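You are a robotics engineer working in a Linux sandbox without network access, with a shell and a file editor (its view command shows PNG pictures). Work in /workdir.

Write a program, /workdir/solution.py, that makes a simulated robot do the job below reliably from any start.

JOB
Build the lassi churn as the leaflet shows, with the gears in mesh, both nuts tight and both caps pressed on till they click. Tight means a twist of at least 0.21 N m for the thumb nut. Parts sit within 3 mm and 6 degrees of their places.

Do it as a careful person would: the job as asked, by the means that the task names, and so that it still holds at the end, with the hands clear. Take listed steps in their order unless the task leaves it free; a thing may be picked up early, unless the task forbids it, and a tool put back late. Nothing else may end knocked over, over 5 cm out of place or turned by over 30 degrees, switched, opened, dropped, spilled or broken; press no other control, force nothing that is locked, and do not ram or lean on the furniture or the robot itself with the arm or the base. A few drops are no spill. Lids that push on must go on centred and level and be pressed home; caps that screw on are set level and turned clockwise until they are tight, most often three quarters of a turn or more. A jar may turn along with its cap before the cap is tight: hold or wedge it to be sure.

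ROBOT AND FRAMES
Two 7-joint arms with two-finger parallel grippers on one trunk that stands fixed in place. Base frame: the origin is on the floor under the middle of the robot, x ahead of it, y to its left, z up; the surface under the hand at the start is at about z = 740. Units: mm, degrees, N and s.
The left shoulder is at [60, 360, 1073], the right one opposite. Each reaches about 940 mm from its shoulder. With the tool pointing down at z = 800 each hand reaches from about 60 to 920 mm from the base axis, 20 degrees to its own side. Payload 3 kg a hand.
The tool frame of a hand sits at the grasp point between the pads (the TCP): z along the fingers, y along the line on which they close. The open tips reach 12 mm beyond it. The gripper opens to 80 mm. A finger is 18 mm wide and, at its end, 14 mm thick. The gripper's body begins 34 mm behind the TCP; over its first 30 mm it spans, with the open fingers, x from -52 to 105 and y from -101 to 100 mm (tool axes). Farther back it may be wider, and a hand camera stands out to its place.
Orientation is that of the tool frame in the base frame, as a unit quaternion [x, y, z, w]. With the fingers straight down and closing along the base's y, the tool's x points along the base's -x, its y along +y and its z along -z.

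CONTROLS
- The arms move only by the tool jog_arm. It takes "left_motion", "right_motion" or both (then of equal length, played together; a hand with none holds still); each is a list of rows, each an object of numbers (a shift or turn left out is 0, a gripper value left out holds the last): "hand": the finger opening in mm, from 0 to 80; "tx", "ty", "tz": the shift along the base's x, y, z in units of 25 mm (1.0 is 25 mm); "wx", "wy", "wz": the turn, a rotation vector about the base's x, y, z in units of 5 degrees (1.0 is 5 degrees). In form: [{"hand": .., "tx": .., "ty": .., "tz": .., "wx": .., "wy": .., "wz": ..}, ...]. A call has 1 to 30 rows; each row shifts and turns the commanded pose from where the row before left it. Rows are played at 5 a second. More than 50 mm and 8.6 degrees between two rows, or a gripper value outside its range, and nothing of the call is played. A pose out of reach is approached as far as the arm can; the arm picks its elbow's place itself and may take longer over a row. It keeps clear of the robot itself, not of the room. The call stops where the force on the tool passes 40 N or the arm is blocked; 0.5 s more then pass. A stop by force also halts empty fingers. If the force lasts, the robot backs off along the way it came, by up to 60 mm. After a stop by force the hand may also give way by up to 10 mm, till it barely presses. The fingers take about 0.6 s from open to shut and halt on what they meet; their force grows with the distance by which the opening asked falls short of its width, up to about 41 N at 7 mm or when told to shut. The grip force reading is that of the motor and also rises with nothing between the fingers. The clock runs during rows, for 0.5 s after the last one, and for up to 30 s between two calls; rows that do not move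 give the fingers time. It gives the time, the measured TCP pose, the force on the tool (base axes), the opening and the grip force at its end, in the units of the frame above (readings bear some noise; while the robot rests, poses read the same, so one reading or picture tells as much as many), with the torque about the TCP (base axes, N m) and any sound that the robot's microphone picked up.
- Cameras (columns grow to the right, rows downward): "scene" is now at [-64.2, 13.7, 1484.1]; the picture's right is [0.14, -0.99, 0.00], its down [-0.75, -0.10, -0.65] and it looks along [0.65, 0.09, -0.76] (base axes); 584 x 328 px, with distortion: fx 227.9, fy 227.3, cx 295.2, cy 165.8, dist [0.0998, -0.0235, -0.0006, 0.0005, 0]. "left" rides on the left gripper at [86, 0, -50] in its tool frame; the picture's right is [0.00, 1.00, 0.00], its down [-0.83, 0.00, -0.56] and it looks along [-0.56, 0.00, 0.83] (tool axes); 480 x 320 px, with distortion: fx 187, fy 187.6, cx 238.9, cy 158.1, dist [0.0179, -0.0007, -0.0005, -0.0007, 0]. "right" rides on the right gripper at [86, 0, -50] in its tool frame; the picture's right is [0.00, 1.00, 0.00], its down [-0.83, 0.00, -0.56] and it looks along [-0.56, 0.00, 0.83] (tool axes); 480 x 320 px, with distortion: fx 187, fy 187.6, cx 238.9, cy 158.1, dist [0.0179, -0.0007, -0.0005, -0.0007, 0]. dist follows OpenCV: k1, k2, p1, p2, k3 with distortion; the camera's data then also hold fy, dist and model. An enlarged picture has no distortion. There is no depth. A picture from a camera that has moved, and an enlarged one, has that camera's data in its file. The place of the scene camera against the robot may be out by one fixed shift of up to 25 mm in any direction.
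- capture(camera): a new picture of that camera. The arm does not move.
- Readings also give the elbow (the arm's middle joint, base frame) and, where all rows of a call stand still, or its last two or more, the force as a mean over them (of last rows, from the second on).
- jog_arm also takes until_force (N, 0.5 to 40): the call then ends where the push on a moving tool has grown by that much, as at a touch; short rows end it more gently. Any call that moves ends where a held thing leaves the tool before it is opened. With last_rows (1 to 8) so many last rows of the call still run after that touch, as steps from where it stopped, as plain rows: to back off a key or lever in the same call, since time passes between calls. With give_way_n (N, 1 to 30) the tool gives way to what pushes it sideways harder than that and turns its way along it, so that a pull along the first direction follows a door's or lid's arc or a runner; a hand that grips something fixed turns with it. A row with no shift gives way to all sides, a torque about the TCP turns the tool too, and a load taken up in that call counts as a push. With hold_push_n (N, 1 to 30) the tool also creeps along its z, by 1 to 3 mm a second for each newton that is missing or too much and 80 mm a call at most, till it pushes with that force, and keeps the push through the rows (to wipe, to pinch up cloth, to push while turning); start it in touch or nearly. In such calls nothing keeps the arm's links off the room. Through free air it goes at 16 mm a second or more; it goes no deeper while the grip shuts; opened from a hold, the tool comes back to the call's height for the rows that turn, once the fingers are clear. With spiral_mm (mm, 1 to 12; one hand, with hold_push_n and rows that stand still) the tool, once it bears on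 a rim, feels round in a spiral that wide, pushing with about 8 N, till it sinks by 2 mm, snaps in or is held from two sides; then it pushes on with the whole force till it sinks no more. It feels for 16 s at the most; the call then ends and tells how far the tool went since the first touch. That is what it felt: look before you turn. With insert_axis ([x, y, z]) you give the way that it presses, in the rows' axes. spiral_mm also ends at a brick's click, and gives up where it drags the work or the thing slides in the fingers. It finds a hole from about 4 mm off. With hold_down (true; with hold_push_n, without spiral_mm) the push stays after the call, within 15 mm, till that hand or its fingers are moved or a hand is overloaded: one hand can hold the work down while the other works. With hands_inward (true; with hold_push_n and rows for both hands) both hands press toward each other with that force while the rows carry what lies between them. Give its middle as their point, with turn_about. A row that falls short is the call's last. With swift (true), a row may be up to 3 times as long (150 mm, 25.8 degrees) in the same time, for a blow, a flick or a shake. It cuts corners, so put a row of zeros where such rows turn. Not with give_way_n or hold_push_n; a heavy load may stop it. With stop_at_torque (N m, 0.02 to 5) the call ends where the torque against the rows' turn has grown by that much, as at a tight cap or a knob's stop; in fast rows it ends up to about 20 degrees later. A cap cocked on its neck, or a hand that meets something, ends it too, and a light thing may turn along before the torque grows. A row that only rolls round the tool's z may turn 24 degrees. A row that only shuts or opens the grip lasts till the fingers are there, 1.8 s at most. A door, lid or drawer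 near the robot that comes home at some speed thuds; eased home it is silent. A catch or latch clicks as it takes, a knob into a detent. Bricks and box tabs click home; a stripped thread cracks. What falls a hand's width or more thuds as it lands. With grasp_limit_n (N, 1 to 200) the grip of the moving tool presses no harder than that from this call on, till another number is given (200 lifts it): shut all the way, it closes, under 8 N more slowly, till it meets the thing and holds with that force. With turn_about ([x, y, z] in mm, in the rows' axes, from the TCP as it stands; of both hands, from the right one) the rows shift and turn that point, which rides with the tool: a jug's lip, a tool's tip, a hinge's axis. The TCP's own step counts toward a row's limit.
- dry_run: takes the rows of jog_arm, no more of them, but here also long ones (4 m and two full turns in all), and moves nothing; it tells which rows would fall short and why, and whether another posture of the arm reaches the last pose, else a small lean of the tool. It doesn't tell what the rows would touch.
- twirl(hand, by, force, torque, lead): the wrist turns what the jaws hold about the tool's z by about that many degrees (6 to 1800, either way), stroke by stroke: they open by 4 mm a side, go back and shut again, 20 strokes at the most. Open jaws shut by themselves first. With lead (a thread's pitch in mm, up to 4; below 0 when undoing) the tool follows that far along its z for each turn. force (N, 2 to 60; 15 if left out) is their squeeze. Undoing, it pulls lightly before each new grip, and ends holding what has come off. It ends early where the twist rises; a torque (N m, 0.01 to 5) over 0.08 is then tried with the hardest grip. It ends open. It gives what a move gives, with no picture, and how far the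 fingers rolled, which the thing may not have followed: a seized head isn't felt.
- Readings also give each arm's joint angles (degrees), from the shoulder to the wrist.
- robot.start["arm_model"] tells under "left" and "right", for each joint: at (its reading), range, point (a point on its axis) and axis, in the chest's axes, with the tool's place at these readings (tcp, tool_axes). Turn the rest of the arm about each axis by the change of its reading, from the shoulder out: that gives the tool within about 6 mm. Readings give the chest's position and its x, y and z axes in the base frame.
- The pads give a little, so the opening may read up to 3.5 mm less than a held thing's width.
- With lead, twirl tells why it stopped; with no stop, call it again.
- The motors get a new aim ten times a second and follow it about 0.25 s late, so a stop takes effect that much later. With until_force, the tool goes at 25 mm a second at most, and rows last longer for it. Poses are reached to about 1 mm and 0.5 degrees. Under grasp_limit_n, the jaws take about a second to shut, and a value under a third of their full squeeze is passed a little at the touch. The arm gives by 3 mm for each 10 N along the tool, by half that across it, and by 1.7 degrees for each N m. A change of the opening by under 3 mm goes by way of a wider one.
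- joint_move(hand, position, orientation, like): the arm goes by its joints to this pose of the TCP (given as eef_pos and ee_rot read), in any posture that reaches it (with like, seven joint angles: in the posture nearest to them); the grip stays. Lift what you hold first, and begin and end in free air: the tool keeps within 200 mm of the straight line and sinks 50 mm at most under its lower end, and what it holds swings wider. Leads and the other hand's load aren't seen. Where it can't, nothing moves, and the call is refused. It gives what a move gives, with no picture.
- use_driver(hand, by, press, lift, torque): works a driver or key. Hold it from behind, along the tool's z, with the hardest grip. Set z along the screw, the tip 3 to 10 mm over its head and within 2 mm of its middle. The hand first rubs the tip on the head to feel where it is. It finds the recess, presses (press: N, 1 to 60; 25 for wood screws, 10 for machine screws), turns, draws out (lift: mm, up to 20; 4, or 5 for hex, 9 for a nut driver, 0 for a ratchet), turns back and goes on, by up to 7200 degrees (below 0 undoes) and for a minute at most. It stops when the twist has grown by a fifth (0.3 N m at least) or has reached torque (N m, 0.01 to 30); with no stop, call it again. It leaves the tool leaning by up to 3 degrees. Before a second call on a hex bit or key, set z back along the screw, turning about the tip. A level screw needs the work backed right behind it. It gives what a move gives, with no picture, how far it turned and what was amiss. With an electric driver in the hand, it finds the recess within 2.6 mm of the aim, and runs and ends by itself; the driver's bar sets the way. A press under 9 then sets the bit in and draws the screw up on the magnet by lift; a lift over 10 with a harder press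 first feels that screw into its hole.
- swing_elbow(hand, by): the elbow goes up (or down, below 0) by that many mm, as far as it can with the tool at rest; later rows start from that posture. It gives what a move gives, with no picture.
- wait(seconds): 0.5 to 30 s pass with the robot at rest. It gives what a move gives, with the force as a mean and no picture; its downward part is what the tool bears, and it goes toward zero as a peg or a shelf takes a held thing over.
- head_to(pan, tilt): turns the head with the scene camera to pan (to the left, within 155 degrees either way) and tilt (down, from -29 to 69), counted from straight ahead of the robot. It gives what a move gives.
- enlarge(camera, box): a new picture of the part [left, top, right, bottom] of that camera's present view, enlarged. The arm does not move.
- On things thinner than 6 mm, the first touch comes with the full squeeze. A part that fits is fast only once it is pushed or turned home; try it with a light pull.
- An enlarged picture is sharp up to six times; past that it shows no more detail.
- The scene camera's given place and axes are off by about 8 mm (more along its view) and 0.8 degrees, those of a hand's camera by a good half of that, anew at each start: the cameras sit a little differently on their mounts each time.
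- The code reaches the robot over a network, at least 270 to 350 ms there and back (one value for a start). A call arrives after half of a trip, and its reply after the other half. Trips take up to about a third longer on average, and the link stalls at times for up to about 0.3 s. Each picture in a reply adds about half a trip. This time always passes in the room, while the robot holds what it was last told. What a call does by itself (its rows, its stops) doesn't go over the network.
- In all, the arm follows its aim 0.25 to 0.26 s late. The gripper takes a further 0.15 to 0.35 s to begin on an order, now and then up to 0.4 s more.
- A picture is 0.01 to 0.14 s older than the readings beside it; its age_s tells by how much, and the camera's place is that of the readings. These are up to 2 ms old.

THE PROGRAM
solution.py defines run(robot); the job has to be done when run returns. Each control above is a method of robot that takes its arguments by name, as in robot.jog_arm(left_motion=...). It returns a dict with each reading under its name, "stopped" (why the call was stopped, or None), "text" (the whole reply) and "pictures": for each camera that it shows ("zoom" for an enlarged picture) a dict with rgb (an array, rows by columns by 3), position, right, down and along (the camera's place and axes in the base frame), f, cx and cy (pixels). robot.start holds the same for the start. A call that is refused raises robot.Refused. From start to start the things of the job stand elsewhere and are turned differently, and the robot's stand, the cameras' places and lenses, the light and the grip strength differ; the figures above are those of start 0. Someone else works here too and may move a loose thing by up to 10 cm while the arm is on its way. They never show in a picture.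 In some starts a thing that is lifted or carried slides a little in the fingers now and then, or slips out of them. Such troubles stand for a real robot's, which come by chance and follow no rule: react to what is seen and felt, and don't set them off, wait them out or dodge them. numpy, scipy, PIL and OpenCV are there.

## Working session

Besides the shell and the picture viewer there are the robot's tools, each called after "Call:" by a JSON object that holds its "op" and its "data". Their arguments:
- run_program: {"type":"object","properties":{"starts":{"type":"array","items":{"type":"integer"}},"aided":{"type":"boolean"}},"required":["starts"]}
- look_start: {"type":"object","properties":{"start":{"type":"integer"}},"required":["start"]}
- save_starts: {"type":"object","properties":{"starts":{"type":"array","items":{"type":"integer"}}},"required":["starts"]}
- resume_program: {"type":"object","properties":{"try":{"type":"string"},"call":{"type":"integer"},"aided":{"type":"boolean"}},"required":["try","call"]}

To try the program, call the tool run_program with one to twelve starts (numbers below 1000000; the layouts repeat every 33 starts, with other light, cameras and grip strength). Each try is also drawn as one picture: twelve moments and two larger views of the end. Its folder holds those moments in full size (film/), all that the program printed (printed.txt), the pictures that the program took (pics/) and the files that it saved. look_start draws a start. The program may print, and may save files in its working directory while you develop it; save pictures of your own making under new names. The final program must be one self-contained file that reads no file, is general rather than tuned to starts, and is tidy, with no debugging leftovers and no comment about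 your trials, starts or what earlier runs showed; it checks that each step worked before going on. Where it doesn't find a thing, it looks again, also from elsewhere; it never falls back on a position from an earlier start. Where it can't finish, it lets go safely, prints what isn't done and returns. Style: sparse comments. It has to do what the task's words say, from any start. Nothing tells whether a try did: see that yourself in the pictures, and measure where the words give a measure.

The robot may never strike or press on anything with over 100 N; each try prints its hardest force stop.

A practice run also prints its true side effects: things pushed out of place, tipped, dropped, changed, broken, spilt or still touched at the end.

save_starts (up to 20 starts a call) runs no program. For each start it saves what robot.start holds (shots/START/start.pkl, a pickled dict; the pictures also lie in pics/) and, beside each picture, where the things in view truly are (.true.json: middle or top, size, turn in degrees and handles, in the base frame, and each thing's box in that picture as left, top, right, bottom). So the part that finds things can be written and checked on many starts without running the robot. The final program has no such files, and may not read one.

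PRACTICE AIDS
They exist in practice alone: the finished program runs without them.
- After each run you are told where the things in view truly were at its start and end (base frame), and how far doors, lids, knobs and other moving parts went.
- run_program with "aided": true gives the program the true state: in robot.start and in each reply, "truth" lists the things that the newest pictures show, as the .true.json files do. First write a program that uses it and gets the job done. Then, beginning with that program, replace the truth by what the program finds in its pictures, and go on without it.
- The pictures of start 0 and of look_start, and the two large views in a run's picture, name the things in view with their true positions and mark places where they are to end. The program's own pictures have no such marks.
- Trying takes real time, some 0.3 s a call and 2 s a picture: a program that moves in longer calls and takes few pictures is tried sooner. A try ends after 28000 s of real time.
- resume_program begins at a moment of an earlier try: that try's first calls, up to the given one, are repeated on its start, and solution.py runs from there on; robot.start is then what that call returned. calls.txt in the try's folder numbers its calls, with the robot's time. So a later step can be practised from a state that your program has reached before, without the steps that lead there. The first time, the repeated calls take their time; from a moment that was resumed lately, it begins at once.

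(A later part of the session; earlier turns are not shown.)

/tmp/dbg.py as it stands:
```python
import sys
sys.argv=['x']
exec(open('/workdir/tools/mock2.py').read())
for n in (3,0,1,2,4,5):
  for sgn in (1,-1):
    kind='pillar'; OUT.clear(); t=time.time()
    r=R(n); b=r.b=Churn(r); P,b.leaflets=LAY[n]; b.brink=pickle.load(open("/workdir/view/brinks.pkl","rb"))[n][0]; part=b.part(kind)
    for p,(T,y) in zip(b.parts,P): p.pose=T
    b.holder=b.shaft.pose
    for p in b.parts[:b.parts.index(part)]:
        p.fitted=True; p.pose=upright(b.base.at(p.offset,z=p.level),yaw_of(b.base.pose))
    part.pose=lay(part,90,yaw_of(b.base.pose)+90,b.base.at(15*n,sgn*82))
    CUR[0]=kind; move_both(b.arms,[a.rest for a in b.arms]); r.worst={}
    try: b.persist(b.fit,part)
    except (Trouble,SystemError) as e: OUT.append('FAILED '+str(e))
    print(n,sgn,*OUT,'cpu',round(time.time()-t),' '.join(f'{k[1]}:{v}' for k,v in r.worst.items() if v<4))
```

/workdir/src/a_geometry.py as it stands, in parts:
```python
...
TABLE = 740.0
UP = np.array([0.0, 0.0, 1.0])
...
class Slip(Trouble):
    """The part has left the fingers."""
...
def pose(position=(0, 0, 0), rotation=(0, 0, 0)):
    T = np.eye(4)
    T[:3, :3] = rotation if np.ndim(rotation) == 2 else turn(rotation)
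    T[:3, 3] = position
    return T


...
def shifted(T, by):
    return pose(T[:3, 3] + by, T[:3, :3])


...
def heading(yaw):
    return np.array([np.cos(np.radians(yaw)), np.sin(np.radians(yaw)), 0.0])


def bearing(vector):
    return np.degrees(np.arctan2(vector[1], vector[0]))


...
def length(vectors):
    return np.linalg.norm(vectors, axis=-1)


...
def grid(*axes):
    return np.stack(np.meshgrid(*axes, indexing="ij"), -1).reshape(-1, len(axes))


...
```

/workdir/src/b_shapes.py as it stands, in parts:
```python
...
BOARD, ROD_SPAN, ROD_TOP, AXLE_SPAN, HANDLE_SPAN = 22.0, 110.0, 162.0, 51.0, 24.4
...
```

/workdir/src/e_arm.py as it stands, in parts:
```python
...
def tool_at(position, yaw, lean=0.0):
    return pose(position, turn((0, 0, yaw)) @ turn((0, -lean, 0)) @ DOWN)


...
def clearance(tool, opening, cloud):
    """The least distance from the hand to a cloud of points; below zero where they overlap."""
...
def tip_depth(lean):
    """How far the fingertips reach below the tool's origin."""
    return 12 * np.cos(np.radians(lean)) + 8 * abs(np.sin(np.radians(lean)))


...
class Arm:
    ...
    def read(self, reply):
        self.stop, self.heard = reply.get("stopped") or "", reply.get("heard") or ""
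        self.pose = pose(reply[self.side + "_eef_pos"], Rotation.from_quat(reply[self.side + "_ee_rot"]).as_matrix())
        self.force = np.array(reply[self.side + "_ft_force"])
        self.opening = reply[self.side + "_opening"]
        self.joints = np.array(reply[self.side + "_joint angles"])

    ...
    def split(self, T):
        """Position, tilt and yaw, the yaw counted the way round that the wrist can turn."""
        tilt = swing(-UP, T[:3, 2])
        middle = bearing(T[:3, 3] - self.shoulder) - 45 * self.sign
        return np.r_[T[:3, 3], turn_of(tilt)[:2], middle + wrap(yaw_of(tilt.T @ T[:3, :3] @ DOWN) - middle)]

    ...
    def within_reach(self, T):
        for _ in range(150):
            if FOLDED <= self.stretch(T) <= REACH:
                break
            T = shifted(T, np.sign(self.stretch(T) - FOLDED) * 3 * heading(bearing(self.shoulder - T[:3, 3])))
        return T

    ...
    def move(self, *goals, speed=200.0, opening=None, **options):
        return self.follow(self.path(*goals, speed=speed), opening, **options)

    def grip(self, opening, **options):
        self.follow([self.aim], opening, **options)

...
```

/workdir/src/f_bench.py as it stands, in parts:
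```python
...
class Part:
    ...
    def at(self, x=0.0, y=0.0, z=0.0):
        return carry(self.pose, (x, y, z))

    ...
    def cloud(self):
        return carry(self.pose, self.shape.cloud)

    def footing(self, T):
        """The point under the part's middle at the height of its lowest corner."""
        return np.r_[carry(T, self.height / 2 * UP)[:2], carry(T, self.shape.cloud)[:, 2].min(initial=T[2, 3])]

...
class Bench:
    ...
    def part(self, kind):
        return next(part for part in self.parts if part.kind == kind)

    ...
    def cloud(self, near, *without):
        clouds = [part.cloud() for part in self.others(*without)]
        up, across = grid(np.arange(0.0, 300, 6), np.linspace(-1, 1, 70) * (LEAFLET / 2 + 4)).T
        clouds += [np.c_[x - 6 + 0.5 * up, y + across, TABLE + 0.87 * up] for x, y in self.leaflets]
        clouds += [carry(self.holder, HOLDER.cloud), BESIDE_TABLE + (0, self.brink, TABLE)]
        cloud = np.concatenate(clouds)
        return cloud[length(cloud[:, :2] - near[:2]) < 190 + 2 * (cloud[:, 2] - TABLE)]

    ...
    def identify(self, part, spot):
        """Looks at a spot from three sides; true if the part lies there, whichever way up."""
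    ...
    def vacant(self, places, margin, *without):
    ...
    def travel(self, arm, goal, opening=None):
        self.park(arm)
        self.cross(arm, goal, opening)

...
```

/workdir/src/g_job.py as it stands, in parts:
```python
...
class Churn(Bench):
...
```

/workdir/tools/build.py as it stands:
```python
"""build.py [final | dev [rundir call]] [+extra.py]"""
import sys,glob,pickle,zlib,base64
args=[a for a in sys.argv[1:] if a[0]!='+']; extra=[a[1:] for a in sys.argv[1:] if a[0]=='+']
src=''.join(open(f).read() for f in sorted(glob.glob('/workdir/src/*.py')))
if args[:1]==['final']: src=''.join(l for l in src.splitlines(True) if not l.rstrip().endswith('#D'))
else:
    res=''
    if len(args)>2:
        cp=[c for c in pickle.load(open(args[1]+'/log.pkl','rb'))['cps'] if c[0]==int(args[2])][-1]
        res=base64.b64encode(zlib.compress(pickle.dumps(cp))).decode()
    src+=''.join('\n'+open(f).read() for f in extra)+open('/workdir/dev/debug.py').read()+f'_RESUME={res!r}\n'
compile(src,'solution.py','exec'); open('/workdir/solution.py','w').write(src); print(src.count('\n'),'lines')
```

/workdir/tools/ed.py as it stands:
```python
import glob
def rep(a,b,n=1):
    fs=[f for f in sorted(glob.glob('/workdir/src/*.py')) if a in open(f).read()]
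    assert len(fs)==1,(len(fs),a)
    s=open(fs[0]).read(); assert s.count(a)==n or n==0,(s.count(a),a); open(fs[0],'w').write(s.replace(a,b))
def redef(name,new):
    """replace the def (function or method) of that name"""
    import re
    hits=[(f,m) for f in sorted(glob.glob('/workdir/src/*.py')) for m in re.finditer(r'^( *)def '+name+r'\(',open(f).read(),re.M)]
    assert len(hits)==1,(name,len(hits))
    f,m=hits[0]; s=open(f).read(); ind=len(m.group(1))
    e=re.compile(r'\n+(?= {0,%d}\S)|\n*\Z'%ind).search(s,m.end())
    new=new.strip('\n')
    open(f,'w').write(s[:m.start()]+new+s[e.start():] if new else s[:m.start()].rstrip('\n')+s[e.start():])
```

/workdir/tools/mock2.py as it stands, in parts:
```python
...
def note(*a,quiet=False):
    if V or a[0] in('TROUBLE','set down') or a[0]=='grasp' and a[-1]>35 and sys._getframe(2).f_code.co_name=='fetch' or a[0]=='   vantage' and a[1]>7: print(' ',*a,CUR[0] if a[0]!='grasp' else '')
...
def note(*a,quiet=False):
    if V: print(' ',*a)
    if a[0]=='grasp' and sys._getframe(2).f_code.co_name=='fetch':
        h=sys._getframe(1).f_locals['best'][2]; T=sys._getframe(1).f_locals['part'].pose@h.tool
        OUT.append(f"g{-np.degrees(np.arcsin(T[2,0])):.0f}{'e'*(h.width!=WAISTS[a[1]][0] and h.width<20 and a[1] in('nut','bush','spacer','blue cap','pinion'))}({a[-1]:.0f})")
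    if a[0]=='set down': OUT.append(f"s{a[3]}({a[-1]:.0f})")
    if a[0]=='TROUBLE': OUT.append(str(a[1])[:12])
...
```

```bash
cd /workdir && export OMP_NUM_THREADS=1 && python3 - <<'E'
exec(open('/workdir/tools/ed.py').read())
redef('rake','''
    def strokes(self, part, cloud):
        """Ways for the shut fingers to draw a low part away from the tall things near it: cost, arm, start, pull."""
        own, tall = part.cloud(), cloud[cloud[:, 2] > TABLE + 55] - part.at(z=part.height / 2)
        if not len(tall) or own[:, 2].max() > TABLE + 60:
            return
        floors = [z for z in (own[:, 2].min(), TABLE + BOARD + 0.6) if z < own[:, 2].max() - 4]
        for veer in range(-60, 61, 20):
            yaw = bearing(length(tall) ** -4 @ tall) + veer
            pull = -heading(yaw)
            if not self.vacant((own + 30 * pull)[:, :2], 0, part).all():
                continue
            for floor, share, flip, lean in grid(floors, np.arange(0.1, 1, 0.2), (0, 180), range(-36, 37, 12)):
                start = tool_at((*part.at(z=share * part.height)[:2], floor + tip_depth(lean) + 1.5), yaw + flip, lean)
                while clearance(start, 0, own) < 3:
                    start = shifted(start, -2 * pull)
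                for arm in self.arms:
                    effort = max(self.effort(arm, shifted(start, way * pull), 0, cloud) for way in (0, 25, 50))
                    yield effort + abs(veer) / 3 + abs(share - 0.5) * 30 + floor - floors[0], arm, start, pull

    def rake(self, part, cloud):
        """Draws a part that no hand can take into the open, and looks where it ends."""
        _, arm, start, pull = min([(150, None, None, None), *self.strokes(part, cloud)], key=lambda stroke: stroke[0])
        note('rake', part.kind, _, arm and arm.split(start), pull)  #D
        spot, part.pose = part.footing(part.pose), None
        if arm:
            self.travel(arm, shifted(start, 45 * UP), 0)
            if arm.move(start, speed=25, until_force=6) or arm.pose[2, 3] < start[2, 3] + 2:
                arm.move(shifted(start, 55 * pull), speed=15, until_force=6)
            self.identify(part, spot + 0.8 * (arm.aim - start)[:3, 3] * (1, 1, 0))
''')
E
python3 /tmp/dbg.py 2>&1 | cut -c1-150; tools/mockall
```

```text
3 1 rake no hand can  g27(68) s0(45) g-0(0) cpu 28 
3 -1 rake no hand can  g24(71) s0(41) g-0(0) cpu 27 hand:3 fold:-10
0 1 norake no hand can  FAILED  cpu 24 
0 -1 norake no hand can  FAILED  cpu 24 
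1 1 rake no hand can  g-39(56) s0(34) g-0(3) cpu 30 fold:-6
1 -1 rake no hand can  g-39(62) s0(31) g-0(3) cpu 31 
2 1 norake no hand can  FAILED  cpu 5 
2 -1 norake no hand can  FAILED  cpu 15 
4 1 g-48(62) s0(26) g-0(0) cpu 2 
4 -1 norake no hand can  FAILED  cpu 11 
5 1 g27(78) s0(38) g-0(2) cpu 2 hand:2
5 -1 rake no hand can  rake no hand can  norake no hand can  FAILED  cpu 40 
start 0
 time 1077 calls 329 cpu 18 
start 1
 time 1055 calls 325 cpu 17 bridge/hand:6
start 2
 time 1059 calls 327 cpu 36 
start 3
 time 1076 calls 329 cpu 18 
start 4
 time 1080 calls 330 cpu 22 
start 5
 grasp bridge left [838. 178. 774. -3. -5. -33.] 10 32 (0, 6, 0, 240) 52.4 
 grasp pinion right [ 913. -160. 766. 19. -31. 212.] 22 80 (0, -36, 6, 150) STAGE 154.0 
 set down pinion [460. 31. 740.] 0 [460. 37. 766. -36. -1. 92.] 21.6 pinion
 grasp red cap right [790. -88. 756. 5. 3. 120.] 18 40 (0, 6, 0, 0) 50.5 
 time 1093 calls 343 cpu 42 pinion/hand:3 red cap/arm:9
start 6
 time 1047 calls 326 cpu 23 
start 7
 grasp spacer left [578. 296. 756. -3. 18. 10.] 20 42 (0, -18, 0, 0) 36.7 
 time 1086 calls 330 cpu 35 spacer/arm:9 bridge/hand:6
start 8
 grasp crank right [ 912. -377. 766. 10. -28. 19.] 22 44 (1, 30, 0, 340) STAGE 56.6 
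 set down crank [ 440. -224. 740.] 0 [ 440. -224. 766. 27. -13. 64.] 20.8 crank
 time 1088 calls 340 cpu 31 
start 9
 grasp bridge left [714. -33. 774. 6. 2. -72.] 10 32 (0, -6, 0, 10) 39.7 
 grasp collar right [ 869. -225. 756. 23. -8. 70.] 24 80 (0, 24, 0, 0) STAGE 116.2 
 set down collar [560. 314. 740.] 0 [560. 314. 756. 15. -18. 40.] 23.4 collar
 grasp red cap right [776. -94. 756. 1. 6. -10.] 18 80 (0, -6, 0, 0) 73.8 
 time 1100 calls 343 cpu 38 collar/hand:5 red cap/arm:9
start 10
 grasp nut right [ 645. -143. 757. 6. 17. 160.] 28 50 (0, 18, 0, 0) STAGE 44.5 
 set down nut [440. 272. 740.] 0 [440. 272. 757. 18. 3. 100.] 10.8 nut
 time 1102 calls 342 cpu 38 
start 11
 grasp pillar right [ 916. -336. 851. 4. -24. 10.] 28 50 (0, 24, 0, 0) STAGE 50.0 
 set down pillar [440. 175. 740.] 0 [440. 175. 851. 24. 4. 100.] 14.4 pillar
 time 1104 calls 342 cpu 25 bridge/hand:6
start 12
 time 1072 calls 329 cpu 28 bridge/hand:6 collar/hand:3
start 13
 grasp spacer left [842. 421. 756. -14. -12. -50.] 20 42 (0, 18, 0, 0) 47.8 
 set down nut [700. -4. 740.] 0 [700. -4. 756. 0. 0. 70.] 0.0 nut
 time 1102 calls 344 cpu 33 spacer/hand:7 wheel/fold:-6
start 14
 grasp bridge left [ 712. 106. 774. 1. 6. -194.] 10 32 (0, 6, 0, 260) 38.9 
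 grasp crank right [ 845. -224. 783. -2. -12. -11.] 17.8 39.8 (0, 12, 0, 100) STAGE 60.0 
 set down crank [440. -24. 740.] 0 [463. -33. 783. 12. -2. 79.] 7.2 crank
 time 1120 calls 344 cpu 30 
start 18
 grasp spacer left [754. 56. 755. 2. 6. -20.] 20 42 (0, -6, 0, 0) 44.6 
 grasp red cap left [ 792. 42. 757. -24. 4. -100.] 18 40 (0, 24, 0, 0) STAGE 65.0 
 set down red cap [ 580. -188. 740.] 0 [ 580. -188. 757. -4. -24. -10.] 16.5 red cap
 time 1115 calls 343 cpu 42 spacer/arm:5
```

```bash
cd /workdir && export OMP_NUM_THREADS=1 && python3 - <<'E'
exec(open('/workdir/tools/ed.py').read())
rep('''            if not self.vacant((own + 30 * pull)[:, :2], 0, part).all():
                continue
''','''            cost = abs(veer) / 3 + 60 * (1 - self.vacant((own + 30 * pull)[:, :2], 0, part).mean())
''')
rep('for way in (0, 25, 50))','for way in (0, 30))')
rep('yield effort + abs(veer) / 3 + abs(share','yield effort + cost + abs(share')
E
cat > dev/e9.py <<'E'
_pick = Churn.pick
def _drop_pick(self, arm, part, hold):
    _pick(self, arm, part, hold)
    if not hasattr(self, 'dropped'): self.dropped = []
    if part.kind in ('shaft', 'pillar') and part.kind not in self.dropped:
        self.dropped.append(part.kind); rng = np.random.default_rng(int(abs(part.at()[0] * 1000 + part.at()[1])))
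        h, lean, a = rng.uniform(10, 170), rng.uniform(1, 5), rng.uniform(0, 360)
        goal = arm.within_reach(shifted(arm.aim, h * UP + (0, -40 * (part.at()[1] > self.brink - 130), 0)) @ pose(rotation=lean * heading(a)))
        arm.move(shifted(arm.aim, h * UP), goal)
        arm.load = part.pose = None
        arm.grip(80); arm.grip(80)
        note('DROP', part.kind, part.home[:3, 3], round(h), round(lean))
        raise Slip('test drop ' + part.kind)
Churn.pick = _drop_pick
E
python3 /tmp/dbg.py 2>&1 | cut -c1-110; python3 tools/build.py dev +dev/e9.py
```

```text
3 1 rake no hand can  g27(68) s0(45) g-0(0) cpu 26 
3 -1 rake no hand can  g24(71) s0(41) g-0(0) cpu 25 hand:3 fold:-10
0 1 norake no hand can  FAILED  cpu 20 
0 -1 norake no hand can  FAILED  cpu 21 
1 1 rake no hand can  g-39(56) s0(34) g-0(3) cpu 22 fold:-6
1 -1 rake no hand can  g-39(62) s0(31) g-0(3) cpu 22 
2 1 rake no hand can  g27(65) s0(38) g-0(0) cpu 23 hand:1
2 -1 norake no hand can  FAILED  cpu 22 
4 1 g-48(62) s0(26) g-0(0) cpu 1 
4 -1 rake no hand can  rake no hand can  rake no hand can  rake no hand can  g-45(36) s0(28) g-0(0) cpu 75 loa
5 1 g27(78) s0(38) g-0(2) cpu 2 hand:2
5 -1 rake no hand can  rake no hand can  rake no hand can  rake no hand can  rake no hand can  rake no hand ca
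1836 lines
```

Call:
{"op": "run_program", "data": {"starts": [47,45,36,52,39,40,50,35], "aided": true}}

```text
start 47: the program ran to its end; ended at 1730 s after 683 calls; force stops 0; side effects: none; picture: runs/023_start47/film.png
truly, at the start (base frame, mm): churn base middle [584.0, 169.0, 821.0], turned -82.0 degrees; churn pot middle [748.0, 491.0, 784.0], turned -32.0 degrees; churn shaft middle [754.0, 377.0, 824.0], turned -91.0 degrees; paddle wheel middle [351.0, 573.0, 749.0], turned -160.0 degrees; paddle wheel middle [512.0, 533.0, 749.0], turned -69.0 degrees; paddle spacer middle [628.0, 591.0, 746.0], turned -11.0 degrees; pot lid middle [574.0, 410.0, 751.0], turned -99.0 degrees; pillar middle [741.0, -102.0, 796.0], turned -7.0 degrees; pillar middle [650.0, -239.0, 796.0], turned -22.0 degrees; bridge middle [714.0, 157.0, 765.0], turned -94.0 degrees; shaft bush middle [790.0, 76.0, 749.0], turned 159.0 degrees; axle collar middle [446.0, 207.0, 744.0], turned 78.0 degrees; small gear middle [436.0, -97.0, 750.0], turned 12.0 degrees; crank gear middle [853.0, -201.0, 767.0], turned -111.0 degrees; thumb nut middle [589.0, -83.0, 747.0], turned -65.0 degrees; thumb nut middle [751.0, -14.0, 747.0], turned -176.0 degrees
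truly, at the end (base frame, mm): churn base middle [581.0, 167.0, 821.0], turned -83.0 degrees; churn pot middle [581.0, 167.0, 806.0], turned -65.0 degrees; churn shaft middle [581.0, 167.0, 845.0], turned -72.0 degrees; paddle wheel middle [581.0, 167.0, 827.0], turned 48.0 degrees; paddle wheel middle [581.0, 168.0, 797.0], turned -132.0 degrees; paddle spacer middle [581.0, 167.0, 812.0], turned -165.0 degrees; pot lid middle [580.0, 168.0, 855.0], turned -122.0 degrees; pillar middle [595.0, 59.0, 818.0], turned 6.0 degrees; pillar middle [566.0, 276.0, 818.0], turned -98.0 degrees; bridge middle [580.0, 168.0, 899.0], turned 97.0 degrees; axle collar middle [574.0, 218.0, 892.0], turned 33.0 degrees; small gear middle [580.0, 168.0, 906.0], turned 48.0 degrees; crank gear middle [574.0, 219.0, 923.0], turned 104.0 degrees; thumb nut middle [566.0, 276.0, 895.0], turned -63.0 degrees; thumb nut middle [595.0, 58.0, 895.0], turned 136.0 degrees; shaft cap middle [581.0, 167.0, 924.0], turned -43.0 degrees
The churn is built.

start 45: the program ran to its end; ended at 1339 s after 535 calls; force stops 0; side effects: none; picture: runs/023_start45/film.png
truly, at the start (base frame, mm): churn base middle [419.0, 16.0, 821.0], turned 160.0 degrees; churn pot middle [671.0, 336.0, 784.0], turned 95.0 degrees; churn shaft middle [786.0, 267.0, 824.0], turned -97.0 degrees; paddle wheel middle [510.0, 422.0, 749.0], turned -141.0 degrees; paddle wheel middle [634.0, 464.0, 749.0], turned -62.0 degrees; paddle spacer middle [604.0, 217.0, 746.0], turned -108.0 degrees; pot lid middle [413.0, 235.0, 751.0], turned 28.0 degrees; pillar middle [603.0, -92.0, 796.0], turned 60.0 degrees; pillar middle [549.0, -299.0, 796.0], turned 103.0 degrees; bridge middle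 [721.0, 118.0, 765.0], turned -89.0 degrees; shaft bush middle [489.0, -211.0, 749.0], turned 17.0 degrees; axle collar middle [477.0, -134.0, 744.0], turned -139.0 degrees; small gear middle [661.0, -332.0, 750.0], turned 150.0 degrees; crank gear middle [720.0, -181.0, 767.0], turned 163.0 degrees; thumb nut middle [692.0, -58.0, 747.0], turned 21.0 degrees; thumb nut middle [565.0, 165.0, 747.0], turned -139.0 degrees
truly, at the end (base frame, mm): churn base middle [419.0, 17.0, 821.0], turned 160.0 degrees; churn pot middle [419.0, 17.0, 806.0], turned 63.0 degrees; churn shaft middle [419.0, 17.0, 845.0], turned -100.0 degrees; paddle wheel middle [419.0, 16.0, 827.0], turned 140.0 degrees; paddle wheel middle [420.0, 16.0, 797.0], turned 141.0 degrees; paddle spacer middle [419.0, 16.0, 812.0], turned -103.0 degrees; pot lid middle [419.0, 17.0, 855.0], turned -7.0 degrees; pillar middle [315.0, 54.0, 818.0], turned 81.0 degrees; bridge middle [419.0, 17.0, 899.0], turned -20.0 degrees; axle collar middle [467.0, 0.0, 892.0], turned -74.0 degrees; small gear middle [419.0, 18.0, 906.0], turned -159.0 degrees; crank gear middle [467.0, -1.0, 923.0], turned -22.0 degrees; thumb nut middle [522.0, -21.0, 895.0], turned 28.0 degrees; thumb nut middle [315.0, 54.0, 895.0], turned 170.0 degrees; shaft cap middle [419.0, 17.0, 924.0], turned -142.0 degrees; axle cap middle [468.0, 0.0, 924.0], turned 127.0 degrees
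The churn is built.

start 36: the program ran to its end; ended at 1087 s after 432 calls; force stops 0; side effects: none; picture: runs/023_start36/film.png
truly, at the start (base frame, mm): churn base middle [448.0, 77.0, 821.0], turned -172.0 degrees; churn pot middle [764.0, 323.0, 784.0], turned 93.0 degrees; churn shaft middle [765.0, 221.0, 824.0], turned -101.0 degrees; paddle wheel middle [521.0, 409.0, 749.0], turned -75.0 degrees; paddle wheel middle [409.0, 280.0, 749.0], turned -17.0 degrees; paddle spacer middle [863.0, 335.0, 746.0], turned -172.0 degrees; pot lid middle [592.0, 248.0, 751.0], turned -95.0 degrees; pillar middle [560.0, -118.0, 796.0], turned -4.0 degrees; pillar middle [840.0, -312.0, 796.0], turned 27.0 degrees; bridge middle [675.0, 42.0, 765.0], turned 79.0 degrees; shaft bush middle [569.0, -64.0, 749.0], turned -5.0 degrees; axle collar middle [493.0, -314.0, 744.0], turned 76.0 degrees; small gear middle [477.0, -121.0, 750.0], turned -25.0 degrees; crank gear middle [689.0, -266.0, 767.0], turned -139.0 degrees; thumb nut middle [635.0, -384.0, 747.0], turned -125.0 degrees; thumb nut middle [584.0, -176.0, 747.0], turned -170.0 degrees
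truly, at the end (base frame, mm): churn base middle [448.0, 77.0, 821.0], turned -172.0 degrees; churn pot middle [447.0, 77.0, 806.0], turned 100.0 degrees; churn shaft middle [762.0, 223.0, 824.0], turned -105.0 degrees; paddle wheel middle [521.0, 409.0, 749.0], turned -75.0 degrees; paddle wheel middle [409.0, 280.0, 749.0], turned -17.0 degrees; pot lid middle [592.0, 248.0, 751.0], turned -95.0 degrees; pillar middle [560.0, -118.0, 796.0], turned -4.0 degrees; pillar middle [840.0, -312.0, 796.0], turned 27.0 degrees; bridge middle [675.0, 42.0, 765.0], turned 79.0 degrees; shaft bush middle [569.0, -64.0, 749.0], turned -5.0 degrees; axle collar middle [493.0, -314.0, 744.0], turned 76.0 degrees; small gear middle [477.0, -121.0, 750.0], turned -25.0 degrees; crank gear middle [689.0, -266.0, 767.0], turned -139.0 degrees; thumb nut middle [635.0, -384.0, 747.0], turned -125.0 degrees; thumb nut middle [584.0, -176.0, 747.0], turned -170.0 degrees; shaft cap middle [801.0, -126.0, 747.0], turned 141.0 degrees
Stopped because the fingers met something on their way to the shaft. Not done: shaft, wheel, spacer, wheel, lid, pillar, pillar, bridge, nut, nut, collar, bush, pinion, crank, blue cap, red cap

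start 52: the program ran to its end; ended at 1422 s after 570 calls; force stops 0; side effects: none; picture: runs/023_start52/film.png
truly, at the start (base frame, mm): churn base middle [482.0, 113.0, 821.0], turned -166.0 degrees; churn pot middle [884.0, 464.0, 784.0], turned 140.0 degrees; churn shaft middle [816.0, 295.0, 824.0], turned -85.0 degrees; paddle wheel middle [412.0, 293.0, 749.0], turned 47.0 degrees; paddle wheel middle [523.0, 429.0, 749.0], turned 7.0 degrees; paddle spacer middle [527.0, 334.0, 746.0], turned -113.0 degrees; pot lid middle [668.0, 383.0, 751.0], turned -128.0 degrees; pillar middle [805.0, -247.0, 796.0], turned 114.0 degrees; pillar middle [497.0, -249.0, 796.0], turned 106.0 degrees; bridge middle [768.0, 115.0, 765.0], turned -93.0 degrees; shaft bush middle [796.0, -48.0, 749.0], turned -161.0 degrees; axle collar middle [600.0, -244.0, 744.0], turned 62.0 degrees; small gear middle [407.0, -106.0, 750.0], turned -14.0 degrees; crank gear middle [721.0, -72.0, 767.0], turned 87.0 degrees; thumb nut middle [555.0, -69.0, 747.0], turned 157.0 degrees; thumb nut middle [602.0, -133.0, 747.0], turned 180.0 degrees
truly, at the end (base frame, mm): churn base middle [481.0, 111.0, 821.0], turned -166.0 degrees; churn pot middle [481.0, 110.0, 806.0], turned 105.0 degrees; churn shaft middle [481.0, 110.0, 845.0], turned 160.0 degrees; paddle wheel middle [480.0, 110.0, 797.0], turned -20.0 degrees; paddle spacer middle [481.0, 110.0, 812.0], turned -136.0 degrees; pot lid middle [480.0, 111.0, 855.0], turned -162.0 degrees; pillar middle [374.0, 85.0, 818.0], turned 141.0 degrees; bridge middle [481.0, 111.0, 899.0], turned 14.0 degrees; shaft bush middle [482.0, 110.0, 886.0], turned -150.0 degrees; small gear middle [482.0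, 110.0, 906.0], turned -18.0 degrees; crank gear middle [532.0, 122.0, 923.0], turned 12.0 degrees; thumb nut middle [588.0, 138.0, 895.0], turned 97.0 degrees; thumb nut middle [374.0, 85.0, 895.0], turned -129.0 degrees; shaft cap middle [482.0, 110.0, 924.0], turned -56.0 degrees; axle cap middle [531.0, 123.0, 924.0], turned -140.0 degrees
The churn is built.

start 39: the program ran to its end; ended at 1495 s after 603 calls; force stops 0; side effects: none; picture: runs/023_start39/film.png
truly, at the start (base frame, mm): churn base middle [533.0, 145.0, 821.0], turned 22.0 degrees; churn pot middle [801.0, 447.0, 784.0], turned 37.0 degrees; churn shaft middle [658.0, 361.0, 824.0], turned -68.0 degrees; paddle wheel middle [441.0, 468.0, 749.0], turned -73.0 degrees; paddle wheel middle [611.0, 480.0, 749.0], turned 50.0 degrees; paddle spacer middle [383.0, 288.0, 746.0], turned -38.0 degrees; pot lid middle [545.0, 354.0, 751.0], turned -93.0 degrees; pillar middle [474.0, -255.0, 796.0], turned 35.0 degrees; pillar middle [788.0, 44.0, 796.0], turned -18.0 degrees; bridge middle [734.0, 108.0, 765.0], turned -90.0 degrees; shaft bush middle [678.0, -14.0, 749.0], turned 21.0 degrees; axle collar middle [842.0, -144.0, 744.0], turned -139.0 degrees; small gear middle [546.0, -73.0, 750.0], turned 144.0 degrees; crank gear middle [713.0, -97.0, 767.0], turned -150.0 degrees; thumb nut middle [433.0, -57.0, 747.0], turned -156.0 degrees; thumb nut middle [669.0, -243.0, 747.0], turned 24.0 degrees
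truly, at the end (base frame, mm): churn base middle [533.0, 145.0, 821.0], turned 22.0 degrees; churn pot middle [534.0, 144.0, 806.0], turned -24.0 degrees; churn shaft middle [664.0, 359.0, 824.0], turned -75.0 degrees; paddle wheel middle [441.0, 468.0, 749.0], turned -73.0 degrees; paddle wheel middle [611.0, 480.0, 749.0], turned 50.0 degrees; paddle spacer middle [383.0, 288.0, 746.0], turned -38.0 degrees; pot lid middle [545.0, 354.0, 751.0], turned -93.0 degrees; pillar middle [474.0, -255.0, 796.0], turned 35.0 degrees; pillar middle [788.0, 44.0, 796.0], turned -18.0 degrees; bridge middle [734.0, 108.0, 765.0], turned -90.0 degrees; shaft bush middle [678.0, -14.0, 749.0], turned 21.0 degrees; axle collar middle [842.0, -144.0, 744.0], turned -139.0 degrees; small gear middle [546.0, -73.0, 750.0], turned 144.0 degrees; crank gear middle [713.0, -97.0, 767.0], turned -150.0 degrees; thumb nut middle [433.0, -57.0, 747.0], turned -156.0 degrees; thumb nut middle [669.0, -243.0, 747.0], turned 24.0 degrees
Stopped because the left hand did not get to its place. Not done: shaft, wheel, spacer, wheel, lid, pillar, pillar, bridge, nut, nut, collar, bush, pinion, crank, blue cap, red cap

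start 40: the program ran to its end; ended at 1580 s after 619 calls; force stops 0; side effects: none; picture: runs/023_start40/film.png
truly, at the start (base frame, mm): churn base middle [403.0, 221.0, 821.0], turned -178.0 degrees; churn pot middle [820.0, 504.0, 784.0], turned -135.0 degrees; churn shaft middle [784.0, 370.0, 824.0], turned -88.0 degrees; paddle wheel middle [420.0, 541.0, 749.0], turned -174.0 degrees; paddle wheel middle [612.0, 463.0, 749.0], turned -89.0 degrees; paddle spacer middle [580.0, 296.0, 746.0], turned 70.0 degrees; pot lid middle [491.0, 396.0, 751.0], turned -23.0 degrees; pillar middle [623.0, 6.0, 796.0], turned -170.0 degrees; pillar middle [616.0, 170.0, 796.0], turned 123.0 degrees; bridge middle [735.0, 175.0, 765.0], turned -90.0 degrees; shaft bush middle [446.0, 74.0, 749.0], turned 124.0 degrees; axle collar middle [788.0, 175.0, 744.0], turned 176.0 degrees; small gear middle [778.0, -189.0, 750.0], turned 149.0 degrees; crank gear middle [410.0, -61.0, 767.0], turned 46.0 degrees; thumb nut middle [530.0, 79.0, 747.0], turned 105.0 degrees; thumb nut middle [754.0, -30.0, 747.0], turned 147.0 degrees
truly, at the end (base frame, mm): churn base middle [402.0, 219.0, 821.0], turned -176.0 degrees; churn pot middle [403.0, 219.0, 806.0], turned -83.0 degrees; churn shaft middle [403.0, 219.0, 845.0], turned -147.0 degrees; paddle wheel middle [403.0, 219.0, 797.0], turned 153.0 degrees; paddle wheel middle [403.0, 219.0, 827.0], turned -147.0 degrees; paddle spacer middle [403.0, 219.0, 812.0], turned 3.0 degrees; pot lid middle [404.0, 219.0, 855.0], turned -55.0 degrees; pillar middle [512.0, 227.0, 818.0], turned -149.0 degrees; pillar middle [293.0, 212.0, 818.0], turned 163.0 degrees; bridge middle [402.0, 219.0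, 899.0], turned -176.0 degrees; shaft bush middle [403.0, 218.0, 886.0], turned -131.0 degrees; axle collar middle [351.0, 215.0, 892.0], turned 168.0 degrees; small gear middle [403.0, 218.0, 906.0], turned -147.0 degrees; crank gear middle [350.0, 215.0, 923.0], turned -172.0 degrees; thumb nut middle [293.0, 212.0, 895.0], turned 146.0 degrees; thumb nut middle [512.0, 227.0, 895.0], turned 178.0 degrees
The churn is built.

start 50: the program ran to its end; ended at 1425 s after 556 calls; force stops 0; side effects: none; picture: runs/023_start50/film.png
truly, at the start (base frame, mm): churn base middle [451.0, 43.0, 821.0], turned -8.0 degrees; churn pot middle [855.0, 385.0, 784.0], turned -158.0 degrees; churn shaft middle [671.0, 143.0, 824.0], turned -87.0 degrees; paddle wheel middle [660.0, 461.0, 749.0], turned -83.0 degrees; paddle wheel middle [426.0, 230.0, 749.0], turned -176.0 degrees; paddle spacer middle [708.0, 253.0, 746.0], turned -24.0 degrees; pot lid middle [596.0, 326.0, 751.0], turned -63.0 degrees; pillar middle [711.0, -342.0, 796.0], turned 120.0 degrees; pillar middle [521.0, -104.0, 796.0], turned 118.0 degrees; bridge middle [742.0, 71.0, 765.0], turned -92.0 degrees; shaft bush middle [734.0, -213.0, 749.0], turned -164.0 degrees; axle collar middle [796.0, 4.0, 744.0], turned 75.0 degrees; small gear middle [647.0, 0.0, 750.0], turned 97.0 degrees; crank gear middle [700.0, -121.0, 767.0], turned -89.0 degrees; thumb nut middle [502.0, -196.0, 747.0], turned -21.0 degrees; thumb nut middle [403.0, -95.0, 747.0], turned 111.0 degrees
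truly, at the end (base frame, mm): churn base middle [450.0, 43.0, 821.0], turned -7.0 degrees; churn pot middle [449.0, 43.0, 806.0], turned -141.0 degrees; churn shaft middle [450.0, 43.0, 845.0], turned -145.0 degrees; paddle wheel middle [450.0, 42.0, 827.0], turned 155.0 degrees; paddle wheel middle [450.0, 42.0, 797.0], turned -145.0 degrees; paddle spacer middle [449.0, 43.0, 812.0], turned -48.0 degrees; pot lid middle [449.0, 42.0, 855.0], turned -94.0 degrees; pillar middle [341.0, 56.0, 818.0], turned 100.0 degrees; pillar middle [559.0, 29.0, 818.0], turned 158.0 degrees; bridge middle [449.0, 42.0, 899.0], turned 173.0 degrees; shaft bush middle [450.0, 42.0, 886.0], turned -62.0 degrees; axle collar middle [398.0, 48.0, 892.0], turned 91.0 degrees; small gear middle [451.0, 43.0, 906.0], turned -145.0 degrees; crank gear middle [398.0, 48.0, 923.0], turned 171.0 degrees; thumb nut middle [341.0, 56.0, 895.0], turned 30.0 degrees; thumb nut middle [559.0, 29.0, 895.0], turned 66.0 degrees
The churn is built.

start 35: the program ran to its end; ended at 1499 s after 555 calls; force stops 0; side effects: none; picture: runs/023_start35/film.png
truly, at the start (base frame, mm): churn base middle [565.0, 59.0, 821.0], turned -91.0 degrees; churn pot middle [845.0, 399.0, 784.0], turned 123.0 degrees; churn shaft middle [709.0, 233.0, 824.0], turned -68.0 degrees; paddle wheel middle [663.0, 337.0, 749.0], turned 90.0 degrees; paddle wheel middle [571.0, 404.0, 749.0], turned -148.0 degrees; paddle spacer middle [665.0, 480.0, 746.0], turned 79.0 degrees; pot lid middle [420.0, 313.0, 751.0], turned -71.0 degrees; pillar middle [857.0, -184.0, 796.0], turned -121.0 degrees; pillar middle [593.0, -232.0, 796.0], turned -160.0 degrees; bridge middle [702.0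, 41.0, 765.0], turned -98.0 degrees; shaft bush middle [703.0, -267.0, 749.0], turned 156.0 degrees; axle collar middle [616.0, -113.0, 744.0], turned -73.0 degrees; small gear middle [453.0, -120.0, 750.0], turned 47.0 degrees; crank gear middle [861.0, -261.0, 767.0], turned 177.0 degrees; thumb nut middle [380.0, 66.0, 747.0], turned 166.0 degrees; thumb nut middle [436.0, 62.0, 747.0], turned 133.0 degrees
truly, at the end (base frame, mm): churn base middle [564.0, 58.0, 821.0], turned -92.0 degrees; churn pot middle [565.0, 58.0, 806.0], turned 105.0 degrees; churn shaft middle [565.0, 58.0, 845.0], turned -151.0 degrees; paddle wheel middle [565.0, 57.0, 827.0], turned 29.0 degrees; paddle wheel middle [565.0, 57.0, 797.0], turned 149.0 degrees; paddle spacer middle [565.0, 57.0, 812.0], turned -85.0 degrees; pot lid middle [565.0, 58.0, 855.0], turned -102.0 degrees; pillar middle [559.0, -52.0, 818.0], turned -69.0 degrees; pillar middle [569.0, 168.0, 818.0], turned -27.0 degrees; bridge middle [564.0, 58.0, 899.0], turned -92.0 degrees; shaft bush middle [565.0, 58.0, 886.0], turned -166.0 degrees; axle collar middle [562.0, 6.0, 892.0], turned -58.0 degrees; small gear middle [565.0, 58.0, 906.0], turned 86.0 degrees; crank gear middle [562.0, 7.0, 923.0], turned -92.0 degrees; thumb nut middle [560.0, -52.0, 895.0], turned 99.0 degrees; thumb nut middle [568.0, 168.0, 895.0], turned 67.0 degrees
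The churn is built.
```

```bash
cd /workdir; for s in 36 39; do echo == $s; grep "DROP\|TROUBLE\|rake\|set down\|made out\|held shaft\|MOVED\|gone\|candidate\|grasp shaft" runs/023_start$s/notes.txt | sed 's/  */ /g' | cut -c1-130 | awk '!($2 ~ /s\]/ && $3=="grasp" && prev==$3){print} {prev=$3}' | head -24; done
```

```text
== 36
[56 103s] grasp shaft left [762. 218.5 884. 0. 0. -60. ] 8 30 (0, 0, 0, 0) 0.0
[65 115s] held shaft [1. 0.1 2.4] [-0.4 -1.1 -0.1] 0.59 8.2
[68 121s] MOVED shaft [765. 220. 925.] [762. 223. 824.] -105.0 3
[69 122s] DROP shaft [766.5 221.7 744.1] 75 1
[69 122s] TROUBLE test drop shaft
[88 147s] candidate shaft [483. 8.5] 0.69
[96 171s] made out shaft [466.8 19.9 740.5] 87 [(87, 0.38), (102, 0.31), (101, 0.29), (93, 0.26), (93, 0.25), (1, 0.25), (99, 0.18
[96 171s] candidate shaft [1032. -362.] 0.53
[102 192s] made out shaft [1045. -391. 738.] 89 [(89, 0.37), (91, 0.36), (89, 0.33), (96, 0.32), (91, 0.31), (93, 0.28), (99, 0.27
[102 192s] candidate shaft [784.5 343. ] 0.51
[111 224s] made out shaft [789.7 307.8 743.1] 94 [(94, 0.22), (98, 0.22), (100, 0.18), (92, 0.18), (92, 0.17), (91, 0.17), (100, 0
[130 265s] gone bridge [ 906. -300.5 740. ]
[130 265s] candidate bridge [673.5 41.5] 0.63
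[136 282s] made out bridge [674.4 41. 739.1] 1 [(1, 0.86)]
[136 282s] candidate shaft [489. 10.] 0.73
[142 305s] made out shaft [514.9 21.1 740.6] 92 [(92, 0.52), (92, 0.47), (92, 0.42), (92, 0.39), (92, 0.38), (96, 0.31), (101, 0.2
[142 305s] rake shaft 150 None None
[142 305s] TROUBLE no hand can get at the shaft
[162 353s] candidate shaft [493.5 10. ] 0.65
[172 382s] made out shaft [514.4 23.9 741.4] 92 [(92, 0.44), (89, 0.43), (92, 0.4), (92, 0.37), (92, 0.36), (95, 0.32), (103, 0.27
[172 382s] candidate shaft [1048.5 -449. ] 0.53
[179 406s] made out shaft [1035. -438.9 744.6] 87 [(87, 0.29), (99, 0.29), (91, 0.29), (86, 0.25), (100, 0.25), (89, 0.23), (91, 0
[179 406s] candidate shaft [315. 65.5] 0.52
[187 437s] made out shaft [307.5 68.1 756.4] 90 [(90, 0.36), (92, 0.33), (93, 0.27), (82, 0.26), (90, 0.25), (108, 0.24), (102, 0.
== 39
[56 107s] grasp shaft left [657. 364. 884. 0. 0. -40.] 8 30 (0, 0, 0, 0) 0.0
[65 122s] held shaft [ 0.4 -0. -0.7] [ 0. -0.1 -0. ] 0.71 7.9
[68 128s] MOVED shaft [656. 361. 984.] [664. 359. 824.] -75.0 0
[69 129s] DROP shaft [657.6 363.8 744.1] 134 1
[69 129s] TROUBLE test drop shaft
[88 156s] candidate shaft [829.5 457. ] 0.43
[94 176s] made out shaft [862.9 413.3 734.5] 103 [(103, 0.2), (91, 0.17), (101, 0.16), (92, 0.16), (88, 0.15), (73, 0.15), (93, 0.
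[94 176s] candidate shaft [783. 439.] 0.38
[100 200s] made out shaft [803.8 472.8 736. ] 95 [(95, 0.19), (90, 0.18), (97, 0.18), (102, 0.18), (93, 0.17), (84, 0.16), (102, 0
[100 200s] candidate shaft [790.5 485.5] 0.32
[106 224s] made out shaft [808.2 515.5 734.3] 88 [(88, 0.24), (89, 0.24), (93, 0.22), (92, 0.2), (107, 0.16), (104, 0.16), (103, 0
[125 264s] candidate shaft [ 247.5 -375.5] 0.57
[139 314s] TROUBLE the left hand did not get to its place
[162 350s] candidate shaft [829.5 457. ] 0.42
[168 369s] made out shaft [856.2 415.2 730.8] 107 [(107, 0.18), (91, 0.17), (91, 0.15), (92, 0.15), (101, 0.14), (79, 0.13), (93, 
[168 369s] candidate shaft [783. 439.] 0.38
[176 399s] made out shaft [824.2 404.3 739.3] 89 [(89, 0.2), (102, 0.16), (96, 0.16), (94, 0.15), (99, 0.15), (93, 0.14), (101, 0.
[176 399s] candidate shaft [792. 485.5] 0.31
[182 424s] made out shaft [809.7 516. 733.8] 90 [(90, 0.23), (89, 0.22), (89, 0.22), (93, 0.21), (107, 0.18), (103, 0.16), (101, 0
[203 470s] candidate shaft [780. 466.] 0.49
[211 494s] made out shaft [797. 496.2 730.7] 108 [(108, 0.2), (89, 0.19), (92, 0.18), (102, 0.18), (103, 0.17), (75, 0.14), (102, 
[211 494s] candidate shaft [ 234. -194.] 0.47
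[223 539s] TROUBLE the left hand did not get to its place
[243 571s] candidate shaft [829.5 457. ] 0.42
```

```bash
cd /workdir && cat src/d_chart.py; grep "survey\|gone" runs/023_start36/notes.txt | sed 's/  */ /g' | cut -c1-80 | head -22
```

```text
# ---------------------------------------------------------------- finding parts on the table

def tint(rgb):
    """Redness, blueness and brightness on a log scale."""
    red, green, blue = np.moveaxis(np.log(np.asarray(rgb, np.float32) + 10), -1, 0)
    return np.stack([red - green, blue - green, (red + green + blue) / 3], -1)


class Look:
    """A part from above: how far it spreads, and its upper face's height, circles, and tint within a band."""

    def __init__(self, spread, height, circles, band, colour):
        self.spread, self.height, self.circles, self.band, self.colour = spread, height, circles, band, np.array(colour)

    def mismatch(self, colour):
        error = length((colour - self.colour) * [1, 1, 0.3])
        return 0.5 * (error / (0.1 + 0.4 * length(self.colour[:2]))) ** 2


LOOKS = {
    "base": Look(150, 27, (52.7, 55.6), (10, 45), (0.22, -0.07, -0.4)),
    "pot": Look(50, 88, (49,), (0, 45), (-0.11, 0.19, -0.46)),
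    "lid": Look(54, 9, (54,), (25, 50), (-0.13, 0.23, 0.28)),
    "crank": Look(39, 19, (5.5, 11), (7, 28), (0.72, 0.1, -0.68)),
    "red cap": Look(9, 12, (9,), (0, 7), (0.68, 0.13, -0.5)),
    "wheel": Look(34, 19, (5, 11), (6, 10), (0.49, -0.24, -0.31)),
    "pinion": Look(18, 19, (5, 11), (6, 13), (-0.34, 0.48, -0.55)),
    "bridge": Look(128, 14, (9,), (11, 16), (0.23, -0.1, -0.44)),
    "pillar": Look(14, 112, (5, 14), (7, 13), (0.24, -0.13, -0.53)),
    "nut": Look(14, 14, (4.5, 14), (6, 13), (0.08, -0.5, -0.21)),
    "bush": Look(12, 19, (5, 11.3), (6, 10), (-0.12, 0.21, 0.31)),
    "spacer": Look(10, 12, (5, 10), (5, 9), (-0.48, -0.13, -0.46)),
    "blue cap": Look(9, 12, (9,), (0, 7), (-0.43, 0.57, -0.41)),
    "collar": Look(12, 9, (5.5, 12), (6, 11), (-0.07, 0.16, -0.69)),
    "shaft": Look(25, 23, (8, 25), (10, 23), (0.04, -0.1, -0.06)),
}
# The tilts at which a part can lie once it has fallen over.
STANCES = {"shaft": (92, 101), "wheel": (90, 157, 180), "spacer": (90,), "pillar": (90,), "nut": (90, 180),
           "collar": (90,), "bush": (75, 90, 180), "pinion": (90, 118, 180), "blue cap": (90, 180), "red cap": (90, 180)}
LEAFLET = 420.0
BOARDS = {"base": (135, 67.5), "bridge": (128, 18)}


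class Chart:
    """The table from above, merged from several views for one height at a time, leaving out some point clouds."""

    STEP, CORNER, SIZE = 1.5, np.array([150.0, -650.0]), (600, 940)

    def __init__(self, views, without=()):
        self.views, self.without, self.layers = views, without, {}
        rows, columns = np.indices(self.SIZE[::-1])
        self.places = (self.CORNER + self.STEP * np.dstack([columns, rows])).astype(np.float32)
        self.woods = [np.median(tint(rgb[weight > 0.3][::7]), 0) for rgb, weight in self.flattened(0)]

    def flattened(self, height):
        plane = np.array([[self.STEP, 0, self.CORNER[0]], [0, self.STEP, self.CORNER[1]],
                          [0, 0, TABLE + height], [0, 0, 1]])
        for view in self.views:
            lens = np.array([[view.f, 0, view.centre[0]], [0, view.f, view.centre[1]], [0, 0, 1]])
            frame = np.pad(np.ones(view.size[::-1] - 4, np.float32), 2)
            for cloud in self.without:
                cv2.fillConvexPoly(frame, cv2.convexHull(view.project(cloud).astype(np.int32)), 0)
            frame = cv2.erode(frame, np.ones((7, 7)))
            flat = cv2.warpPerspective(np.dstack([view.rgb, frame]), lens @ inverse(view.camera)[:3] @ plane,
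                                       self.SIZE, flags=cv2.WARP_INVERSE_MAP | cv2.INTER_LINEAR)
            eye = view.camera[:3, 3].astype(np.float32)
            slant = np.hypot(*np.moveaxis(self.places - eye[:2], -1, 0)) / (eye[2] - TABLE - height)
            yield flat[..., :3], (flat[..., 3] * np.clip(1.5 - slant, 0, 0.7)).astype(np.float32)

    def layer(self, height):
        """The tint against the table's, and the edge direction as a doubled angle."""
        if height not in self.layers:
            total = np.zeros((*self.SIZE[::-1], 6), np.float32)
            for wood, (rgb, weight) in zip(self.woods, self.flattened(height)):
                x, y, w, h = cv2.boundingRect((weight > 0).astype(np.uint8))
                if min(w, h) > 2:
                    part = np.s_[y:y + h, x:x + w]
                    colour = tint(rgb[part]) - wood
                    gy, gx = np.gradient(blur(colour, 0.8), axis=(0, 1))
                    xx, yy, xy = (np.einsum("ijk,ijk->ij", a, b) for a, b in ((gx, gx), (gy, gy), (gx, gy)))
                    power = xx + yy + 0.025 ** 2
                    features = np.dstack([colour, (xx - yy) / power, 2 * xy / power, np.ones_like(power)])
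                    total[part] += weight[part][..., None] * features
            self.layers[height] = total[..., :5] / np.maximum(total[..., 5:], 0.5)
        return self.layers[height]

    def kernel_places(self, radius):
        half = int(radius / self.STEP) + 2
        rows, columns = np.indices((2 * half + 1,) * 2) - half
        return self.STEP * (columns + 1j * rows)

    def roundness(self, height, radii):
        """How well edges follow these circles around each place."""
        offset = self.kernel_places(max(radii))
        rings = sum(np.maximum(0, 1 - abs(abs(offset) - radius) / self.STEP) for radius in radii)
        kernel = rings / rings.sum() * np.exp(2j * np.angle(offset))
        layer = self.layer(height)
        return cv2.filter2D(layer[..., 3], -1, kernel.real) + cv2.filter2D(layer[..., 4], -1, kernel.imag)

    def around(self, image, inner, outer):
        radius = abs(self.kernel_places(outer))
        band = (radius >= inner) & (radius <= outer)
        return cv2.filter2D(image, -1, band / band.sum())

    def likeness(self, look):
        colour = self.layer(look.height)[..., :3]
        crowded = self.around(length(colour[..., :2]), look.spread + 6, look.spread + 16) * (look.height < 30)
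        return self.roundness(look.height, look.circles) - look.mismatch(self.around(colour, *look.band)) - 1.5 * crowded

    def streaks(self, half_length, half_width):
        """How well edges run along a bar through each place, at the turn that suits best."""
        layer, offset, best = self.layer(12), self.kernel_places(half_length), 0
        for along in np.exp(1j * np.radians(np.arange(0, 180, 4))):
            bar = (abs((offset / along).real) < half_length) & (abs((offset / along).imag) < half_width)
            edges = layer[..., 3:] @ np.float32([-(along ** 2).real, -(along ** 2).imag])
            best = np.maximum(best, cv2.filter2D(edges, -1, bar / bar.sum()))
        return best

    def hints(self, kind):
        """How much each place looks like a part of this kind, whichever way up it lies."""
        look, fallen = LOOKS[kind], 0
        if kind == "shaft":
            fallen = self.streaks(80, 7)
        elif kind in STANCES:
            match = np.exp(-2 * look.mismatch(self.layer(12)[..., :3]))
            fallen = blur(match, max(look.spread, look.height / 2) / 2.2 / self.STEP)
        return np.maximum(self.likeness(look), 2 * fallen)

    def board_yaw(self, centre, height, half_length, half_width):
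        sides = grid(np.linspace(-half_length, half_length, 60), (-half_width, half_width)) @ [1, 1j]
        turns = np.exp(1j * np.radians(np.arange(180.0)))[:, None]
        points = (complex(*(centre - self.CORNER)) + turns * sides) / self.STEP
        seen = sample(self.layer(height)[..., 3:].copy(), np.dstack([points.real, points.imag])) @ [1, 1j]
        return float((seen / turns ** 2).real.mean(1).argmin())

    def find(self, kind, allowed):
        """The pose of the likeliest part of this kind among the allowed places."""
        likeness = np.where(allowed, self.likeness(LOOKS[kind]), -9)
        centre, yaw = self.places[np.unravel_index(likeness.argmax(), likeness.shape)], 0.0
        if kind in BOARDS:
            yaw = self.board_yaw(centre, 14, *BOARDS[kind])
        return upright((*centre, TABLE + (4 if kind == "shaft" else 0)), yaw)

    def brink(self):
        """The y of the table's left edge."""
        profile = np.median(self.layer(0)[:, 130:430, 2], 1)
        ys = self.places[3:-3, 0, 1]
        return float(ys[np.argmax((profile[:-6] - profile[6:]) * (ys > 250))])

    def leaflets(self):
        """The middles of the pale front edges of the two leaflets that stand behind the parts."""
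        colour, span = self.layer(4), round(LEAFLET / self.STEP)
        strip = cv2.blur(np.clip((colour[..., 1] - colour[..., 0]) / 0.3, 0, 1) * (colour[..., 2] > -0.6), (5, 1))
        step = cv2.blur(np.pad(strip - np.roll(strip, 6, 1) - 0.2, ((span, span), (0, 0))), (1, span))
        places = self.CORNER + self.STEP * (np.dstack(np.indices(step.shape)[::-1]) - [0, span])
        step[places[..., 0] < 650] = -1
        edges = []
        while len(edges) < 2 and step.max() > 0.03:
            edges.append(places[np.unravel_index(step.argmax(), step.shape)])
            apart = abs(places - edges[-1])
            step[(apart[..., 0] > 60) | (apart[..., 1] < LEAFLET)] = -1
        return [(max(x for x, _ in edges), y) for _, y in edges]
. [24 28s] survey base [442.5 77.5 740. ] 11
. [24 28s] survey pot [760.5 320.5 740. ] 0
. [24 28s] survey lid [588. 244. 740.] 0
. [24 28s] survey crank [ 685.5 -260. 740. ] 0
. [24 28s] survey red cap [ 721.5 -350. 740. ] 0
. [24 28s] survey wheel [405. 277. 740.] 0
. [24 28s] survey wheel [517.5 404.5 740. ] 0
. [24 28s] survey pinion [ 472.5 -116. 740. ] 0
. [24 28s] survey bridge [ 906. -300.5 740. ] 92
. [24 28s] survey pillar [ 556.5 -113. 740. ] 0
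. [24 28s] survey pillar [ 837. -308. 740.] 0
. [24 28s] survey nut [ 580.5 -170. 740. ] 0
. [24 28s] survey nut [ 631.5 -378.5 740. ] 0
. [24 28s] survey bush [ 616.5 -551. 740. ] 0
. [24 28s] survey spacer [859.5 331. 740. ] 0
. [24 28s] survey blue cap [ 795. -119. 740.] 0
. [24 28s] survey collar [ 489. -308. 740.] 0
. [24 28s] survey shaft [762. 218.5 744. ] 0
[130 265s] gone bridge [ 906. -300.5 740. ]
```

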